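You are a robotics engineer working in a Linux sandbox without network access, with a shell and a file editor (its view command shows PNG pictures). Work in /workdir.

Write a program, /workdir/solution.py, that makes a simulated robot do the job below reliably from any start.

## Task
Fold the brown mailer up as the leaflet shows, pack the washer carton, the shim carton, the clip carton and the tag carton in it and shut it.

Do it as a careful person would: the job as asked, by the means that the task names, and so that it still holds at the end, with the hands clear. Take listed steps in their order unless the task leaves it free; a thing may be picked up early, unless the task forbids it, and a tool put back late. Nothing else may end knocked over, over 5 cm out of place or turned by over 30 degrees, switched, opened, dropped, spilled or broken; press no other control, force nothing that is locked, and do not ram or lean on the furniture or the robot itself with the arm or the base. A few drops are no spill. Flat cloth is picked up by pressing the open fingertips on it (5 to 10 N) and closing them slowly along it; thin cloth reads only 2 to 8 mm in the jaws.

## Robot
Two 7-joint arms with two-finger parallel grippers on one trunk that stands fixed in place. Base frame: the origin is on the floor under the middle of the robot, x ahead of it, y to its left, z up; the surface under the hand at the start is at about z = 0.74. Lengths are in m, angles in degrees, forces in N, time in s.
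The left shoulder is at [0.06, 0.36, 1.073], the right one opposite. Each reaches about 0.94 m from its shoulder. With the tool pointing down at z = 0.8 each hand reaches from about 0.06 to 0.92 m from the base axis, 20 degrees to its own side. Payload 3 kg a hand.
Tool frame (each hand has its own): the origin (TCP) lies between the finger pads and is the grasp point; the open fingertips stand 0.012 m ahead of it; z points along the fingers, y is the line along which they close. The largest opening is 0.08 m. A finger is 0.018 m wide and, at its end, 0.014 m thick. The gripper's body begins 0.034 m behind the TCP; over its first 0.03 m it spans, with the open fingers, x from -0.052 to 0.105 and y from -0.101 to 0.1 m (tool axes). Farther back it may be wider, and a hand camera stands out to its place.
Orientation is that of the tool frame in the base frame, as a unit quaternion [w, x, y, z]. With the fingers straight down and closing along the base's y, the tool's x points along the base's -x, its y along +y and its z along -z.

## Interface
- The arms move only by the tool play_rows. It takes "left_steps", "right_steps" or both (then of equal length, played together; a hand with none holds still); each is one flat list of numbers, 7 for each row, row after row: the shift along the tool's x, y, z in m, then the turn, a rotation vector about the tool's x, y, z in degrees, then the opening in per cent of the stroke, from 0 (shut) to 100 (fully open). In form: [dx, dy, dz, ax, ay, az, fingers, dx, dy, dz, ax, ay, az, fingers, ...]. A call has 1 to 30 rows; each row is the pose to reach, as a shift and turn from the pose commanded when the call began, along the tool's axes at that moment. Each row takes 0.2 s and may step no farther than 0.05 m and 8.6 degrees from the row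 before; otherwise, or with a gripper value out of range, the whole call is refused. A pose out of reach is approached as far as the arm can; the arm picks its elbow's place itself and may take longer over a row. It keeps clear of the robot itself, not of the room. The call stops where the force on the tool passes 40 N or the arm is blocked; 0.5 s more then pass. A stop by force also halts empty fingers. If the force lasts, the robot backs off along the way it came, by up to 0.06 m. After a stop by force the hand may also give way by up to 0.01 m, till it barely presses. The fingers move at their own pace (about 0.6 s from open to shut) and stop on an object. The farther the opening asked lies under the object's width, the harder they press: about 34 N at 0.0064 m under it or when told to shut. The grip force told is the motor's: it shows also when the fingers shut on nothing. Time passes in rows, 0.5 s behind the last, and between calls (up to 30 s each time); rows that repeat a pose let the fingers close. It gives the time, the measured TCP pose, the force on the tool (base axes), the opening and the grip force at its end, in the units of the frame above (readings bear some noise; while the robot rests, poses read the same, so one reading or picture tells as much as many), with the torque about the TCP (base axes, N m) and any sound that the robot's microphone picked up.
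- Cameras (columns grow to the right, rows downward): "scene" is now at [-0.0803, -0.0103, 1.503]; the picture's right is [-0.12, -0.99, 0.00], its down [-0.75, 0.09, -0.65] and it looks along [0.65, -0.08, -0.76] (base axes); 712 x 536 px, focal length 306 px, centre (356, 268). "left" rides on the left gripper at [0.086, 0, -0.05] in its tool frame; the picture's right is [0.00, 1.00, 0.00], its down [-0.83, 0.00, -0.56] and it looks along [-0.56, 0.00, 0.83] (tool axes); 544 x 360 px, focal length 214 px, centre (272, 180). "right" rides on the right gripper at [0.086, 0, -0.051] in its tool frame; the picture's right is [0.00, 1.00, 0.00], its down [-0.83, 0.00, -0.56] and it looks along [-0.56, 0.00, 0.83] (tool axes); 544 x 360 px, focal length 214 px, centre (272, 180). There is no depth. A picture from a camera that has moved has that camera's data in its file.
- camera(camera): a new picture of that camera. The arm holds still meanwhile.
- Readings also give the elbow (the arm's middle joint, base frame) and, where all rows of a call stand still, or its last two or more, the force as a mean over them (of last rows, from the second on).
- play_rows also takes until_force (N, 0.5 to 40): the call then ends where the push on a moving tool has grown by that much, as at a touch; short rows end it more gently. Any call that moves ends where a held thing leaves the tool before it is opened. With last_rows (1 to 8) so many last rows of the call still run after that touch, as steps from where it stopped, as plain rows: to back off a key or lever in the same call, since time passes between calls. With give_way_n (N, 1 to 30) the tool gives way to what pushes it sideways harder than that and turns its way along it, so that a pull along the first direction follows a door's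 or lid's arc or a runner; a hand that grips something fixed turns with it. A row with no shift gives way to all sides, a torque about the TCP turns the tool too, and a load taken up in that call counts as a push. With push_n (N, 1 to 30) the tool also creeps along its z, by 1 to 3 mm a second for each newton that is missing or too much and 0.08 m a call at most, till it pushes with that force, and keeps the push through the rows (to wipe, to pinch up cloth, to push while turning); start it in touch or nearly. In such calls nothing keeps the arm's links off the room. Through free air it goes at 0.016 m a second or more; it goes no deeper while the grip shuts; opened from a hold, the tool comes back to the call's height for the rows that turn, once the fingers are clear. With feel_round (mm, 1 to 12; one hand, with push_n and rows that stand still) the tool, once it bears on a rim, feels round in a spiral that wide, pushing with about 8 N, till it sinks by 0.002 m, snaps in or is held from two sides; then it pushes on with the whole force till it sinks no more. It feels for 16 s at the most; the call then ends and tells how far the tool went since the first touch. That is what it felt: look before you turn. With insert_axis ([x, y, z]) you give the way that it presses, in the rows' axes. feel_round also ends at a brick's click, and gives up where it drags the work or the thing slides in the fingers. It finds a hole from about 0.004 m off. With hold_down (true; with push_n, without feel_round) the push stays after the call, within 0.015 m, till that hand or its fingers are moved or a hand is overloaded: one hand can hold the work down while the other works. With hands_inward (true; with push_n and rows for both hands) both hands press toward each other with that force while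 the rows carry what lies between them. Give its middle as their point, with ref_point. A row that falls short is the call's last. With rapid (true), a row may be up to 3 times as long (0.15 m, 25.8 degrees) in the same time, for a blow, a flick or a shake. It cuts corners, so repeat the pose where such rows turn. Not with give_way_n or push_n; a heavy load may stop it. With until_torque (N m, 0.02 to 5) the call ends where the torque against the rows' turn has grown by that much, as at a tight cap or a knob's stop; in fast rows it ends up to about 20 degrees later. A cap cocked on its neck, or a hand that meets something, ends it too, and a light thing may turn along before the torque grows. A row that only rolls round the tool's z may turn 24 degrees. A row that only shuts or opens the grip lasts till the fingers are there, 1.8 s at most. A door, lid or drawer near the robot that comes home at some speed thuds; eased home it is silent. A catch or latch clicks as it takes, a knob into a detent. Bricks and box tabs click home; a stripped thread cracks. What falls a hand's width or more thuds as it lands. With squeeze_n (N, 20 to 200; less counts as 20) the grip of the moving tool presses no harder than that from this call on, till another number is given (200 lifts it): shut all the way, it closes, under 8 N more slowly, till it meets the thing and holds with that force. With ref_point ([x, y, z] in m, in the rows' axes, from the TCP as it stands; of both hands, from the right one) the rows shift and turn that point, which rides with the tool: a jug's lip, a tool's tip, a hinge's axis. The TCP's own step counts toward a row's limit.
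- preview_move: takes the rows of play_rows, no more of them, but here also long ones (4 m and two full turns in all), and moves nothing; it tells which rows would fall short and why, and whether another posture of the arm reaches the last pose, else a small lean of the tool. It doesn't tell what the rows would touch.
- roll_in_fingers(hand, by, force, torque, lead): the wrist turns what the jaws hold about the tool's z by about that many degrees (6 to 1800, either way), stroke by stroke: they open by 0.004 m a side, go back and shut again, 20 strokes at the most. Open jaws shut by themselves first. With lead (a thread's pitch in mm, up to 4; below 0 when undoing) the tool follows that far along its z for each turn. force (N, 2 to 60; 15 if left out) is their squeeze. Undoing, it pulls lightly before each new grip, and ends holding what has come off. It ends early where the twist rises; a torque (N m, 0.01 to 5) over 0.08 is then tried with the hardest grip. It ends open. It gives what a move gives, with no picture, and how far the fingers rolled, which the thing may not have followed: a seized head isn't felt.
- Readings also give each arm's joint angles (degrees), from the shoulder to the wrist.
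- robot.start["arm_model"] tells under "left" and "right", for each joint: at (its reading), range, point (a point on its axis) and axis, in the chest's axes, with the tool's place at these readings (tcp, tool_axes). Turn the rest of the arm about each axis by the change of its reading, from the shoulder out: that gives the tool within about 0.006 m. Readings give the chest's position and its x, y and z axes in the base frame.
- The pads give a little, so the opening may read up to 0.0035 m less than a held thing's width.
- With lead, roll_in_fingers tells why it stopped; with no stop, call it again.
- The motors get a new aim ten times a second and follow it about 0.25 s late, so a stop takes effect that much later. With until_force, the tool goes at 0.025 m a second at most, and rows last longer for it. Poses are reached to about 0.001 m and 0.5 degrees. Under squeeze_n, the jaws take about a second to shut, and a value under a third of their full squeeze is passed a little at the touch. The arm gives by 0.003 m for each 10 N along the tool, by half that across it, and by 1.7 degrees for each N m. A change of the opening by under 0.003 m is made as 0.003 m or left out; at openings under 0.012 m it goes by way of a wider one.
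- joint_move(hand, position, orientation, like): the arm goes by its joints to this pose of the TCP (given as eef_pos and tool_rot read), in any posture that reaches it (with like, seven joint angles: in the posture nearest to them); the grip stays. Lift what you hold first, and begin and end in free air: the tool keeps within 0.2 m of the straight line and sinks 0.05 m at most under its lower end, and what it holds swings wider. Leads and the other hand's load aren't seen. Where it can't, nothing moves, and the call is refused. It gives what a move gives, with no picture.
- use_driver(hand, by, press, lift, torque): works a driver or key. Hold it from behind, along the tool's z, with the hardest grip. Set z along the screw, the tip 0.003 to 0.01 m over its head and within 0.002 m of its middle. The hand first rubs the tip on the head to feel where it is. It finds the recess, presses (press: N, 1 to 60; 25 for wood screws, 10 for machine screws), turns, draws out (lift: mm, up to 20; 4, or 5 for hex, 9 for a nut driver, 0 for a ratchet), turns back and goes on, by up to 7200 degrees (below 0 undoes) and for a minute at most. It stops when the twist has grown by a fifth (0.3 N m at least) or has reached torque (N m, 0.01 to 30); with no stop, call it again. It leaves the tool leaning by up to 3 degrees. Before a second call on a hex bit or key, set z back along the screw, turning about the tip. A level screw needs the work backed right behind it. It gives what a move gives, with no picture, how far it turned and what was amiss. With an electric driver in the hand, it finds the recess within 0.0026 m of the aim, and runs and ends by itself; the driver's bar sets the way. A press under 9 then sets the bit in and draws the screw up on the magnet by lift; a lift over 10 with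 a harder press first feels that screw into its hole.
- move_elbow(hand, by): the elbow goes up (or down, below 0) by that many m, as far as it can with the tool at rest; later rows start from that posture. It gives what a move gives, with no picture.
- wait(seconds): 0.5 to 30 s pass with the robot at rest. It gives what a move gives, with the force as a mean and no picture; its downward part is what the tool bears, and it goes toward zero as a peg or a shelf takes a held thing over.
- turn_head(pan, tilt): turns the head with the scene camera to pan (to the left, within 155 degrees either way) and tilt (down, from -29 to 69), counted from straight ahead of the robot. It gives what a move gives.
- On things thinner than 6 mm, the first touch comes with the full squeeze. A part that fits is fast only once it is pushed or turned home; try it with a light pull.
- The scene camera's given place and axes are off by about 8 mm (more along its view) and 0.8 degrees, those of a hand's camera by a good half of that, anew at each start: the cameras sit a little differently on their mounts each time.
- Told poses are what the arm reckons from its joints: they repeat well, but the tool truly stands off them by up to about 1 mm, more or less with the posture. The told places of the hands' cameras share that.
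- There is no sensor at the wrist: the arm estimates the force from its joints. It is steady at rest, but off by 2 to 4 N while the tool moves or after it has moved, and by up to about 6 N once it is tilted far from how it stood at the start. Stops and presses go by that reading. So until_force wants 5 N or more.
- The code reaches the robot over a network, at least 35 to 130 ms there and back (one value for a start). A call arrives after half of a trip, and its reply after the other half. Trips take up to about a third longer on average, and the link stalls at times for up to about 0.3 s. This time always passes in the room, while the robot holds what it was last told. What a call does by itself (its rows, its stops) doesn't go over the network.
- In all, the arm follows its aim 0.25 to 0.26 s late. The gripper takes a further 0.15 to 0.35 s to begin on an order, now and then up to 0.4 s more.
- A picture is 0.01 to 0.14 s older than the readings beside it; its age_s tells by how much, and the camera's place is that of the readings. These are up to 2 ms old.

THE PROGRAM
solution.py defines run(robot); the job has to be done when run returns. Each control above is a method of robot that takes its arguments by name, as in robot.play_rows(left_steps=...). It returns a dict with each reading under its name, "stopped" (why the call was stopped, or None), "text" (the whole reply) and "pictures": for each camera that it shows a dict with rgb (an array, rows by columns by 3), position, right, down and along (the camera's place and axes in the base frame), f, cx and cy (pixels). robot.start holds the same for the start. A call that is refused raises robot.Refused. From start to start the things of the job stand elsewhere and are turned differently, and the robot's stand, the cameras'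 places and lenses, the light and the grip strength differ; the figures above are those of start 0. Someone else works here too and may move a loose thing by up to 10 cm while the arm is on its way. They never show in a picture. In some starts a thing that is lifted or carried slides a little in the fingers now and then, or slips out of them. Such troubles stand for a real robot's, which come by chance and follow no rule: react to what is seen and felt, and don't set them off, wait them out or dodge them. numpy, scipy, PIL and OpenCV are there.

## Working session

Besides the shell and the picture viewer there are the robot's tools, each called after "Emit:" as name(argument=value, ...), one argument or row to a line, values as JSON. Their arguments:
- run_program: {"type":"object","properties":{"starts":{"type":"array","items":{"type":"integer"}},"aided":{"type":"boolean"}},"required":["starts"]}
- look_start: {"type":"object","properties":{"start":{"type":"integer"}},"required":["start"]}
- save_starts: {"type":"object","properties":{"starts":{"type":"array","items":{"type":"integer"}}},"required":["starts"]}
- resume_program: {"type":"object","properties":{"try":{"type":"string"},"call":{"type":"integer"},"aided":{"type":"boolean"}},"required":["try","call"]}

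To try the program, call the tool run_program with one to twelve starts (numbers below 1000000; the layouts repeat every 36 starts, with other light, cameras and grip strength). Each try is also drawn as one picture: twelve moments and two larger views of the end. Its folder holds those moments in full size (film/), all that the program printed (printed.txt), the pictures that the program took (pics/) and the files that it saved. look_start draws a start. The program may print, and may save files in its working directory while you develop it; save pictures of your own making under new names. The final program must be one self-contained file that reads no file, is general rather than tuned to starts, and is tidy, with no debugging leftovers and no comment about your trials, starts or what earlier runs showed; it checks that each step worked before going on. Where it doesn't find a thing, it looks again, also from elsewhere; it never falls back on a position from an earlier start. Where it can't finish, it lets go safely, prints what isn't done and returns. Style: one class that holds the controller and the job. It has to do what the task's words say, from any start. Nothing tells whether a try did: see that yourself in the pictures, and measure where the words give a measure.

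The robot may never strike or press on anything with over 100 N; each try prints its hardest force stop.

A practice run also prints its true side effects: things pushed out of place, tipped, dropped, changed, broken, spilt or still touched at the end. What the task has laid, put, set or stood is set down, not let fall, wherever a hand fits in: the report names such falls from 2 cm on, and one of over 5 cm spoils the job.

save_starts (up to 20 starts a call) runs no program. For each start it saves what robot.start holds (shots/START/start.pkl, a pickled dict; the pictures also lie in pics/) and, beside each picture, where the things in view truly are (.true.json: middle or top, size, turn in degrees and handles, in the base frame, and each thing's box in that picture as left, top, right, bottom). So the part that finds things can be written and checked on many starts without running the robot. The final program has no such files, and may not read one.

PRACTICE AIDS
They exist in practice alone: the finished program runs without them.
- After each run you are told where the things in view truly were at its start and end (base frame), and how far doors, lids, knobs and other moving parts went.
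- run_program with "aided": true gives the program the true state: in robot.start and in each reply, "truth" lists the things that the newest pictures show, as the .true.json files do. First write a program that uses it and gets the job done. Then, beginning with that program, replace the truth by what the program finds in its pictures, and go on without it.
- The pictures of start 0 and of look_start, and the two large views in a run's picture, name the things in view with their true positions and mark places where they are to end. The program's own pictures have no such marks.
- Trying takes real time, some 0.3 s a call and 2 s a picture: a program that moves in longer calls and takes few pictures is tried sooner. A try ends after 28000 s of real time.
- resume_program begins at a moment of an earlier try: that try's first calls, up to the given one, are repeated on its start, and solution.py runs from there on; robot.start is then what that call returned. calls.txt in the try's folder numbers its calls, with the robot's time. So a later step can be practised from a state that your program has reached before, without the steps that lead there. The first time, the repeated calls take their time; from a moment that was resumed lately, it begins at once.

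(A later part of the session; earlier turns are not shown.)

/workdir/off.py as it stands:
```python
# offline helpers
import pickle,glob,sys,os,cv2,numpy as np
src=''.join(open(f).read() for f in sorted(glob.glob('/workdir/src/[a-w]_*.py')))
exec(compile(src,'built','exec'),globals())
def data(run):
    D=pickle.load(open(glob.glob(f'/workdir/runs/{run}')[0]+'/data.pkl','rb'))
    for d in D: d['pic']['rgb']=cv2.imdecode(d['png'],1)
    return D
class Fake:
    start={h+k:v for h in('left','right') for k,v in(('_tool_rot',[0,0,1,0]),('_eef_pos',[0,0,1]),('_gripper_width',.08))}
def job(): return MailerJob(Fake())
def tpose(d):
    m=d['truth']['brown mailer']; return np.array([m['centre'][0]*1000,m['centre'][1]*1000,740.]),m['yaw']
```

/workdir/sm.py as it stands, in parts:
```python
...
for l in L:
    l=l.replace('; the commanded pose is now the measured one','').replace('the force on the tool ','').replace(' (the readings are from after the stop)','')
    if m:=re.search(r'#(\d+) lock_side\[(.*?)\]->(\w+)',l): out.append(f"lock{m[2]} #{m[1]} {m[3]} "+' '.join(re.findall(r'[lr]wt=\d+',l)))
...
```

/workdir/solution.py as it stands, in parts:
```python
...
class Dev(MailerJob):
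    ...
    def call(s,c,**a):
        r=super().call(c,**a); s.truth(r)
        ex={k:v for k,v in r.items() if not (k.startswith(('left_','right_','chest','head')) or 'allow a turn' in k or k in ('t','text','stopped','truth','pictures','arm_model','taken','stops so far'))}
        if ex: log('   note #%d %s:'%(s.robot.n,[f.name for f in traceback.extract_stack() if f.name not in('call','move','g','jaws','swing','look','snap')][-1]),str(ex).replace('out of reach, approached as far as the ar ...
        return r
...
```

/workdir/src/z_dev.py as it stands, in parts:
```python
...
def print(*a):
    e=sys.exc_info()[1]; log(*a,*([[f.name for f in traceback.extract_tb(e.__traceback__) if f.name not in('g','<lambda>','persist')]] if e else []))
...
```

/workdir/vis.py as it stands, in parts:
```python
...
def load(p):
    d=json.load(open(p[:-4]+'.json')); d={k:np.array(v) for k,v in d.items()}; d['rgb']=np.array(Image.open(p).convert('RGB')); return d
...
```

```bash
cd /workdir; cp final_096.py solution.py; sed 's/; the commanded pose is now the measured one//; s/the force on the tool //; s/ (the readings are from after the stop)//' runs/103_start186/log.txt | cut -c1-210 | head -70
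```

```text
   match 0.90
32 #21 survey[]->None | m[0, 1, 1] -0 t0 
   locate 2.1 bare/agree 1/111 err[0.0, 0.9] 0.2
   locate 6.4 bare/agree 0/298 err[-0.1, 0.2] 0.2
53 #35 slide_blank[]->None | m[0, 0, 2] -0 t0 
   spot tag 1.00 traced [0.1 1.2] 0
   note #45 carry: {'stopped in row 5 (right hand)': 'the held thing left the tool'}
   spot tag 0.92 [-0.5 -0.3] -1
76 #51 park['tag']->None c[219, 215, 9] 83 t0 | m[0, 0, 2] -0 t0 
   spot shim 1.00 traced [ 0.7 -2.3] -1
96 #63 park['shim']->None c[-333, 171, 9] -89 t0 | m[0, 0, 2] -0 t0 
   spot clip 1.00 traced [0.1 0.1] 0
118 #76 park['clip']->None c[330, 140, 9] -89 t0 | m[0, 0, 2] -0 t0 
STAGE 0 True #76
   locate 0.8 bare/agree 0/701 err[-0.7, 0.3] 0.1
   locate 0.4 bare/agree 0/240 err[-0.5, 0.0] 0.1
Setback: the front wall is not in the left hand ['front_wall', 'fork_front', 'check_pinch']
   note #96 lift_clear: {'left hand OOR': "row 3 (row 3: the arm would meet the robot's body; short by 0.006 m and 0.0 degrees)"}
   match 0.74
157 #102 recover[]->None | m[4, -6, 2] 2 t0 
   locate 10.1 bare/agree 0/612 err[0.0, 0.7] -0.2
   match 0.77
200 #130 survey[]->None | m[0, 0, 2] 0 t0 
   locate 1.4 bare/agree 9/99 err[0.8, 0.6] -0.5
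   note #140 slide_blank: {'stopped in row 7 (right hand)': 'passed its limit at 42 N'}
Setback: stopped in row 7 (right hand): passed its limit at 42 N ['front_wall', 'bring_blank', 'slide_blank', 'move', 'move']
   match 0.77
232 #150 recover[]->None | m[-1, -1, 2] -1 t0 lbe=9
   locate 4.0 bare/agree 0/579 err[-0.1, 0.5] -0.4
   match 0.79
273 #178 survey[]->None | m[0, 0, 2] 0 t0 lbe=9
   locate 0.9 bare/agree 1/97 err[0.9, -0.0] -0.2
   note #188 slide_blank: {'stopped in row 5 (left hand)': 'passed its limit at 45 N'}
Setback: stopped in row 5 (left hand): passed its limit at 45 N ['front_wall', 'bring_blank', 'slide_blank', 'move', 'move']
   match 0.78
305 #198 recover[]->None | m[-2, 0, 2] -1 t0 lbe=9
   locate 3.9 bare/agree 0/545 err[-0.4, 0.3] 0.3
   match 0.78
349 #226 survey[]->None | m[-1, 1, 2] -0 t0 lbe=9
   locate FAIL (np.int64(22), 101) err[0.6, -0.6] 0.3
Setback: the mailer is not where it should be ['front_wall', 'bring_blank', 'slide_blank', 'confirm_place', 'locate', 'locate']
   match 0.79
372 #241 recover[]->None | m[-2, 0, 2] -0 t0 lbe=9
   locate 2.1 bare/agree 0/529 err[0.2, -0.2] 0.1
   match 0.78
415 #269 survey[]->None | m[0, 1, 2] -0 t0 lbe=9
   locate FAIL (np.int64(27), 91) err[0.5, -0.6] 0.2
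Setback: the mailer is not where it should be ['front_wall', 'bring_blank', 'slide_blank', 'confirm_place', 'locate', 'locate']
   match 0.79
436 #284 recover[]->None | m[-2, 0, 2] -0 t0 lbe=9
   locate 2.2 bare/agree 0/544 err[0.1, 0.3] 0.1
   match 0.79
480 #312 survey[]->None | m[0, 1, 2] -0 t0 lbe=9
   locate 1.5 bare/agree 14/96 err[1.4, -0.9] 0.4
   note #322 slide_blank: {'stopped in row 6 (left hand)': 'passed its limit at 47 N'}
Setback: stopped in row 6 (left hand): passed its limit at 47 N ['front_wall', 'bring_blank', 'slide_blank', 'move', 'move']
   match 0.79
512 #332 recover[]->None | m[-2, -1, 2] 0 t0 lbe=8
   locate 1.7 bare/agree 0/540 err[0.7, 0.9] -0.2
   match 0.79
552 #360 survey[]->None | m[-1, 0, 2] 0 t0 lbe=8
   locate FAIL (np.int64(28), 98) err[0.9, 0.0] -0.1
Setback: the mailer is not where it should be ['front_wall', 'bring_blank', 'slide_blank', 'confirm_place', 'locate', 'locate']
   match 0.79
575 #375 recover[]->None | m[-2, -1, 2] 0 t0 lbe=8
   locate 1.7 bare/agree 0/561 err[0.6, 0.8] -0.2
   match 0.79
616 #403 survey[]->None | m[-1, 0, 2] 0 t0 lbe=8
   locate 1.4 bare/agree 20/103 err[2.0, -0.0] 0.2
   note #413 slide_blank: {'stopped in row 5 (left hand)': 'passed its limit at 49 N'}
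```

```bash
cd /workdir && python3 - <<'PY'
import pickle
D=pickle.load(open('runs/103_start186/data.pkl','rb'))
for i,d in enumerate(D[:34]):
    m=d['truth'].get('brown mailer',{})
    print(i,d['n'],d['cam'],d['tag'][:50],m.get('centre'),m.get('yaw'),m.get('tilt'),{k:v for k,v in d['tfold'].items() if abs(v)>.5})
from numpy import array,float32
from off import *
for r in ('103_start186','103_start188','103_start184'):
    A=eval(open(f'runs/{r}/states.txt').read())
    print(r,[(k,round(v['edge'],1),v['bench']) for k,v in A.items() if k<420][:12:2])
PY
cat shw.py | head -20
```

```text
0 4 scene find_mailer<survey<g<bring_blank [0.538, 0.082, 0.741] -94.0 0 {}
1 7 left peek<survey<g<bring_blank [0.538, 0.082, 0.741] -94.0 0 {}
2 9 left peek<survey<g<bring_blank [0.538, 0.082, 0.741] -94.0 0 {}
3 11 left peek<survey<g<bring_blank [0.538, 0.082, 0.741] -94.0 0 {}
4 15 right peek<survey<g<bring_blank [0.538, 0.082, 0.741] -94.0 0 {}
5 17 right peek<survey<g<bring_blank [0.538, 0.082, 0.741] -94.0 0 {}
6 19 right peek<survey<g<bring_blank [0.538, 0.082, 0.741] -94.0 0 {}
7 25 left slide_blank<g<bring_blank<persist [0.538, 0.082, 0.741] -94.0 0 {}
8 26 right slide_blank<g<bring_blank<persist [0.538, 0.082, 0.741] -94.0 0 {}
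9 34 left slide_blank<g<bring_blank<persist [0.494, 0.085, 0.742] -91.0 0 {}
10 35 right slide_blank<g<bring_blank<persist [0.494, 0.085, 0.742] -91.0 0 {}
11 41 right pick_up<park<g<clear_away [0.494, 0.085, 0.742] -91.0 0 {}
12 51 right peek<search_carton<park<g [0.494, 0.085, 0.742] -91.0 0 {}
13 55 left pick_up<park<g<clear_away [0.494, 0.085, 0.742] -91.0 0 {}
14 68 right pick_up<park<g<clear_away [0.494, 0.085, 0.742] -91.0 0 {}
15 78 left inspect<size_up<front_wall<persist [0.494, 0.085, 0.742] -91.0 0 {}
16 81 right inspect<size_up<front_wall<persist [0.494, 0.085, 0.742] -91.0 0 {}
17 82 scene size_up<front_wall<persist<persist [0.494, 0.085, 0.742] -91.0 0 {}
18 87 right fork_front<g<front_wall<persist [0.494, 0.085, 0.742] -91.0 0 {}
19 102 scene find_mailer<recover<g<persist [0.454, 0.088, 0.742] -89.0 0 {}
20 104 left inspect<size_up<front_wall<persist [0.454, 0.088, 0.742] -89.0 0 {}
21 106 right inspect<size_up<front_wall<persist [0.454, 0.088, 0.742] -89.0 0 {}
22 107 scene size_up<front_wall<persist<persist [0.454, 0.088, 0.742] -89.0 0 {}
23 113 scene find_mailer<survey<g<bring_blank [0.454, 0.088, 0.742] -89.0 0 {}
24 116 left peek<survey<g<bring_blank [0.454, 0.088, 0.742] -89.0 0 {}
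25 118 left peek<survey<g<bring_blank [0.454, 0.088, 0.742] -89.0 0 {}
26 120 left peek<survey<g<bring_blank [0.454, 0.088, 0.742] -89.0 0 {}
27 124 right peek<survey<g<bring_blank [0.454, 0.088, 0.742] -89.0 0 {}
28 126 right peek<survey<g<bring_blank [0.454, 0.088, 0.742] -89.0 0 {}
29 128 right peek<survey<g<bring_blank [0.454, 0.088, 0.742] -89.0 0 {}
30 134 left slide_blank<g<bring_blank<front_wall [0.454, 0.088, 0.742] -89.0 0 {}
31 135 right slide_blank<g<bring_blank<front_wall [0.454, 0.088, 0.742] -89.0 0 {}
32 150 scene find_mailer<recover<g<persist [0.463, 0.097, 0.742] -91.0 0 {'back ear-': 8.9, 'back ear+': 0.7}
33 152 left inspect<size_up<front_wall<persist [0.463, 0.097, 0.742] -91.0 0 {'back ear-': 8.9, 'back ear+': 0.7}
103_start186 [(21, np.float64(399.5), 85), (51, np.float64(399.5), 85), (76, np.float64(399.5), 85), (130, np.float64(399.5), 85), (178, np.float64(399.8), 85), (226, np.float64(399.6), 85)]
103_start188 [(21, np.float64(400.2), 85), (48, np.float64(400.2), 85), (75, np.float64(400.2), 85), (104, np.float64(400.2), 85), (114, np.float64(400.2), 85), (138, np.float64(400.2), 85)]
103_start184 [(21, np.float64(400.4), 85), (51, np.float64(400.4), 85), (75, np.float64(400.4), 85), (103, np.float64(400.4), 85), (113, np.float64(400.4), 85), (138, np.float64(400.4), 85)]
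# shw.py RUN cols scale idx... : montage of the logged looks -> m1.png
from off import *
D=data(sys.argv[1]); cols=int(sys.argv[2]); sc=float(sys.argv[3])
ims=[]
for i in sys.argv[4:]:
    crop=None
    if ':' in i: i,c=i.split(':'); crop=list(map(int,c.split(',')))
    d=D[int(i)]; m=d['pic']['rgb'][...,::-1]
    if crop: m=m[crop[1]:crop[3],crop[0]:crop[2]]
    m=cv2.resize(m,None,fx=sc,fy=sc,interpolation=cv2.INTER_CUBIC).copy(); cv2.putText(m,f"{i} #{d['n']} {d['tag'][:22]}",(3,12),0,.4,(0,255,255)); ims.append(m)
h=max(m.shape[0] for m in ims); w=max(m.shape[1] for m in ims)
W=np.zeros((h*((len(ims)+cols-1)//cols),w*cols,3),np.uint8)
for k,m in enumerate(ims): W[k//cols*h:k//cols*h+m.shape[0],k%cols*w:k%cols*w+m.shape[1]]=m
cv2.imwrite('m1.png',W)
```

```bash
cd /workdir && python3 shw.py 103_start186 3 0.9 8 9 10 15 16 18 19:150,150,560,420 30 31; awk '$1>=26 && $1<=35 || $1>=82 && $1<=100' runs/103_start186/calls.txt | tr '\n' ';'; grep -h "slide_blank\[" runs/10[13]*/log.txt | cut -c1-70
```

```text
26 39.4 s camera;27 40.9 s play_rows;28 44.2 s play_rows;29 45.1 s play_rows;30 47.3 s play_rows;31 50.5 s play_rows;32 51.8 s play_rows;33 53.3 s play_rows;34 53.4 s camera;35 53.4 s camera;82 123.5 s camera;83 124.7 s play_rows;84 127.0 s joint_move;85 130.2 s joint_move;86 131.8 s play_rows;87 131.8 s camera;88 134.1 s play_rows;89 135.6 s play_rows;90 136.9 s play_rows;91 138.8 s play_rows;92 141.0 s play_rows;93 142.9 s play_rows;94 144.9 s play_rows;95 146.8 s play_rows;96 148.2 s play_rows;97 149.6 s play_rows;98 153.1 s joint_move;99 153.9 s play_rows;100 156.4 s joint_move;86 #49 slide_blank[]->None | m[2, -2, 2] 1 t0 
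78 #49 slide_blank[]->None | m[0, -1, 2] -0 t0 
55 #35 slide_blank[]->None | m[2, -2, 2] 0 t0 
84 #49 slide_blank[]->None | m[-1, -2, 2] 0 t0 
74 #48 slide_blank[]->None | m[1, -1, 2] -0 t0 
54 #35 slide_blank[]->None | m[1, 1, 2] 0 t0 
79 #48 slide_blank[]->None | m[0, -1, 2] -0 t0 
57 #35 slide_blank[]->None | m[1, -1, 2] -1 t0 
56 #35 slide_blank[]->None | m[0, -2, 2] 1 t0 
58 #35 slide_blank[]->None | m[0, -1, 2] -0 t0 
101 #61 slide_blank[]->None | m[0, -1, 2] -1 t0 
79 #48 slide_blank[]->None | m[0, -1, 2] 0 t0 
56 #35 slide_blank[]->None | m[0, -2, 2] 0 t0 
56 #35 slide_blank[]->None | m[0, -1, 2] 0 t0 
75 #48 slide_blank[]->None | m[1, -1, 2] 0 t0 
79 #48 slide_blank[]->None | m[-3, -1, 2] -0 t0 
188 #118 slide_blank[]->None | m[-1, 1, 2] 0 t0 
82 #48 slide_blank[]->None | m[-3, -1, 2] -0 t0 
58 #35 slide_blank[]->None | m[0, -2, 2] -0 t0 
60 #35 slide_blank[]->None | m[0, -1, 2] -0 t0 
53 #35 slide_blank[]->None | m[0, 0, 2] -0 t0 
710 #465 slide_blank[]->None | m[-1, 1, 2] -1 t0 lbe=8
80 #48 slide_blank[]->None | m[-1, -4, 2] -0 t0 
83 #48 slide_blank[]->None | m[0, 0, 2] 0 t0 
57 #35 slide_blank[]->None | m[-1, -1, 2] 0 t0 
63 #36 slide_blank[]->None | m[-2, -1, 2] 0 t0 
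```

View /workdir/m1.png

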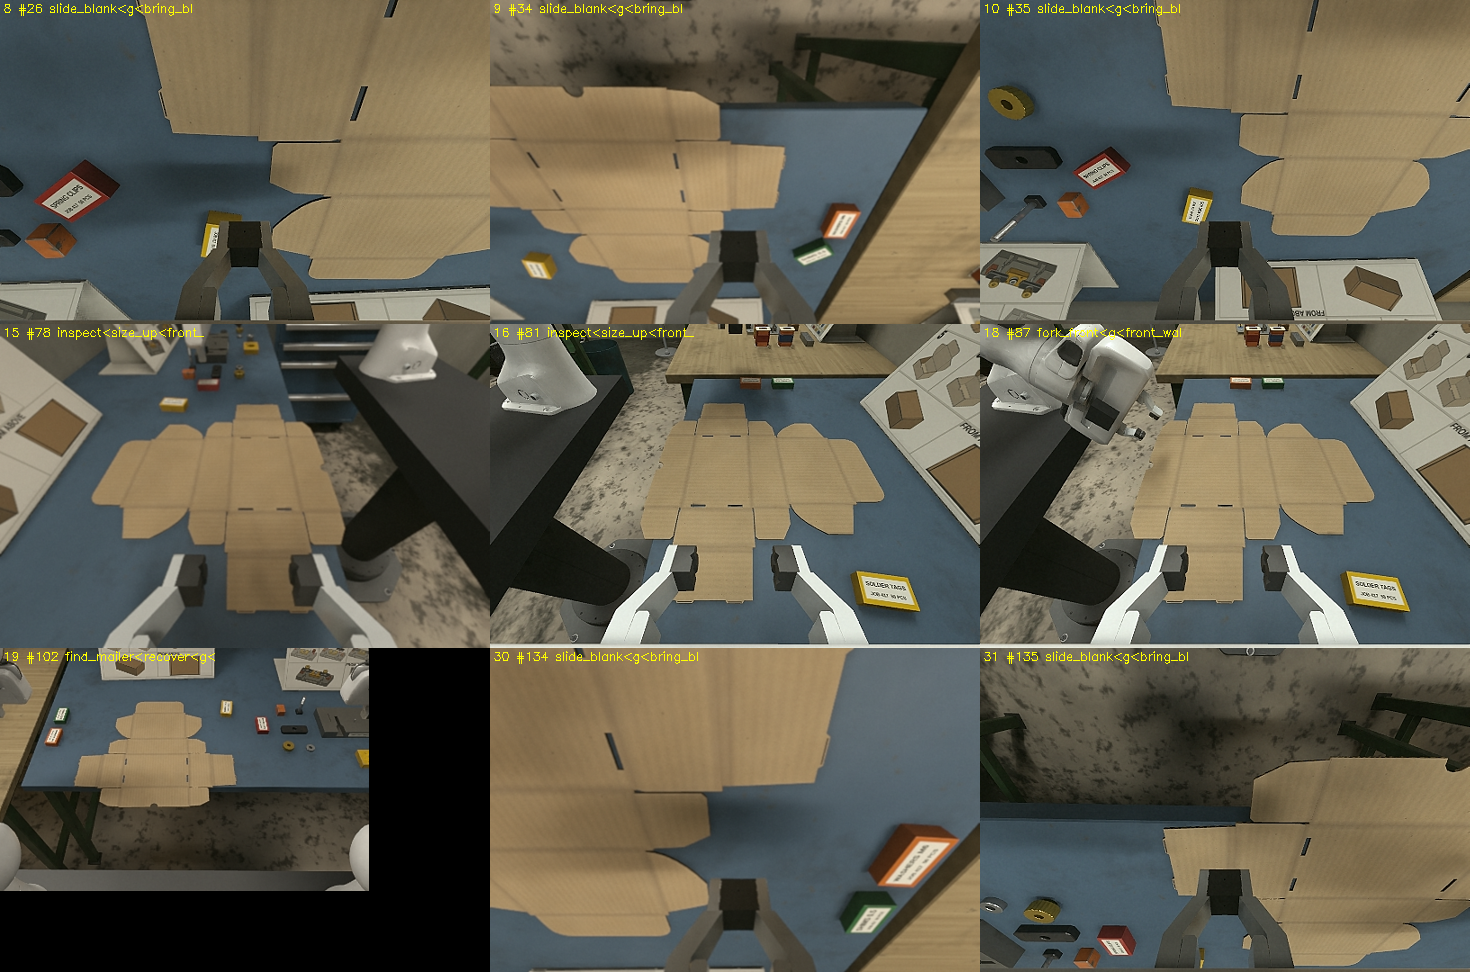

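```bash
cd /workdir; ls; ls src; wc -l src/*
```

```text
cal1.py
cal2.py
chk.py
cm.py
dump.py
e1.py
e10.py
e11.py
e12.py
e13.py
e14.py
e15.py
e16.py
e17.py
e18.py
e19.py
e2.py
e20.py
e21.py
e22.py
e23.py
e24.py
e25.py
e26.py
e27.py
e28.py
e29.py
e3.py
e30.py
e31.py
e32.py
e4.py
e5.py
e6.py
e7.py
e8.py
e9.py
ed.py
ex.txt
final_096.py
fk1.py
kin.py
lay.png
lay.py
lg.sh
lib0.py
lint.py
lk.py
lk2.py
m1.png
m2.png
mk.sh
mont.py
off.py
ovl.py
p1.py
p2.py
p3.py
p4.py
p5.py
p6.py
p7.py
p8.py
park_sim.py
pics
r1.txt
r2.txt
r3.txt
r4.txt
r5.txt
res.py
runs
shots
shw.py
sm.py
sm.sh
solution.py
src
src_054
src_068
src_073
src_075
src_080
src_088
src_096
st1.py
st2.py
st3.py
start0
t1.py
t10.py
t11.py
t12.py
t13.py
t14.py
t15.py
t16.py
t17.py
t18.py
t19.py
t2.py
t20.py
t21.py
t22.py
t3.py
t4.py
t5.py
t6.py
t7.py
t8.py
t9.py
vis.py
a_head.py
b_model.py
c_motion.py
d_vision.py
e_survey.py
f_fold.py
g_pack.py
h_shut.py
i_job.py
x0.py
x1.py
x2.py
x3.py
x4.py
z_dev.py
  123 src/a_head.py
  246 src/b_model.py
  157 src/c_motion.py
  121 src/d_vision.py
  144 src/e_survey.py
  263 src/f_fold.py
  214 src/g_pack.py
  142 src/h_shut.py
  205 src/i_job.py
    5 src/x0.py
   17 src/x1.py
    1 src/x2.py
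   17 src/x3.py
   10 src/x4.py
  106 src/z_dev.py
 1771 total
# notes
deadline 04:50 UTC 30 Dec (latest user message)
mailer frame (u right, v back; truth yaw = direction of u; -90 = square to robot), base .196x.118x.003, table z=.74
pivots: front v=-.059, back v=.059, lid v=.122, tuck v=.237 (end ~.293), wings u=+-.087, ears u=+-.095, outer u=+-.098, top .161, inner .168
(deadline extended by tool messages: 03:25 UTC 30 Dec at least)
leaflet: 1 flat, 2 front+back walls up, 3 ears in, 4 outer walls up, 5 inner walls rolled in (tabs in floor slots), 6 wings+tuck flap folded, 7 lid shut, wings+tuck INSIDE
tools: dump.py (truth of shots/0..35), mont.py out cols scale files, lib0.py (class B motion helper for experiments; cat lib0.py eN.py > solution.py)
mailer yaw -151..-39, x .465-.655, y -.16...135; cartons .062x.036x.018: washer orange, shim green (left), clip red, tag yellow (right); distractors: orange heel block, yellow knurled nut, yellow plate
vis.py: load(png), proj, rect. Outline mm right half: front edge v=-122 (notch r10 at u=0), ear (95,-120),(124,-118),(149,-104),(149,-66),(145,-62); outer wall v=+-60 to u=161; inner (161,56)-(227.5,53), tabs v 20..41 to u=230; slots u 89..93, v 18..42; wing (87,124) curve (139,172),(139,209),(87,227); tuck (82,237),(82,275) round (62,291)
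lg.sh prints log.txt of the last run (lib0 print -> log.txt). Fingertip (TCP+12mm) touches table exactly at z=.74. Arm stiffness ~3N/mm along z. Truth in aided mode: only 16 things, 1mm/1deg rounding.
FINDINGS: edge lift works: other hand holds base (open fingers, ~24N), vertical shut fingers' side face at w~0.3mm, 3mm interference (8N), then FAST arc (10deg per row). Slow steps slip off. NEVER drag the finger in contact with table (40N spikes). Creases elastic to >=13deg.
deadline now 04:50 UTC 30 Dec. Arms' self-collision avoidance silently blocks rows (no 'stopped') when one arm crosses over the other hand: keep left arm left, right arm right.
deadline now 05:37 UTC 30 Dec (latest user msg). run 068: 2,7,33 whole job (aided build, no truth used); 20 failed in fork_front
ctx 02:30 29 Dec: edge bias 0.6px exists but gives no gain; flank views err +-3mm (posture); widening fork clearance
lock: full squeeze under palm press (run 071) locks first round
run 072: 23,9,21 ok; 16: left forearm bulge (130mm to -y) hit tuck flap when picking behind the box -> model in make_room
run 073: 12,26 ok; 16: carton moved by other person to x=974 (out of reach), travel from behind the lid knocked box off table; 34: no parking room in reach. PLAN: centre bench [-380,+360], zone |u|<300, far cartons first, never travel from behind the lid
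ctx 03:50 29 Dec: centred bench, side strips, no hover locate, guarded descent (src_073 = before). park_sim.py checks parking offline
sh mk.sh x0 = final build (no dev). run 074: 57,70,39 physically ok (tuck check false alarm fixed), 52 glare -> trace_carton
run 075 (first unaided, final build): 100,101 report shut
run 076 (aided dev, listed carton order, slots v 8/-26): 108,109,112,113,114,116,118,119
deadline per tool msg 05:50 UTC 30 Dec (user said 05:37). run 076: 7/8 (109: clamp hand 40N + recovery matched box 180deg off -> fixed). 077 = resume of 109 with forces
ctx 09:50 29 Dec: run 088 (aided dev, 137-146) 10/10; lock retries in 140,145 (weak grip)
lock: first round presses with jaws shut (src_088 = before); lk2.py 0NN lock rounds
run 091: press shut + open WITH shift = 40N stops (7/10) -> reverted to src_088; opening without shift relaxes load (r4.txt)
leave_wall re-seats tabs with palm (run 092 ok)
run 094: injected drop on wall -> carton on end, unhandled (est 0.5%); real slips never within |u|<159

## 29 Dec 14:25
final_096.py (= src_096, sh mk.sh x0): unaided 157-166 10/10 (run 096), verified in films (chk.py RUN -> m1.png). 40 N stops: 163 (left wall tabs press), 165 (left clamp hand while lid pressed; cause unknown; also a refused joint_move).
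```

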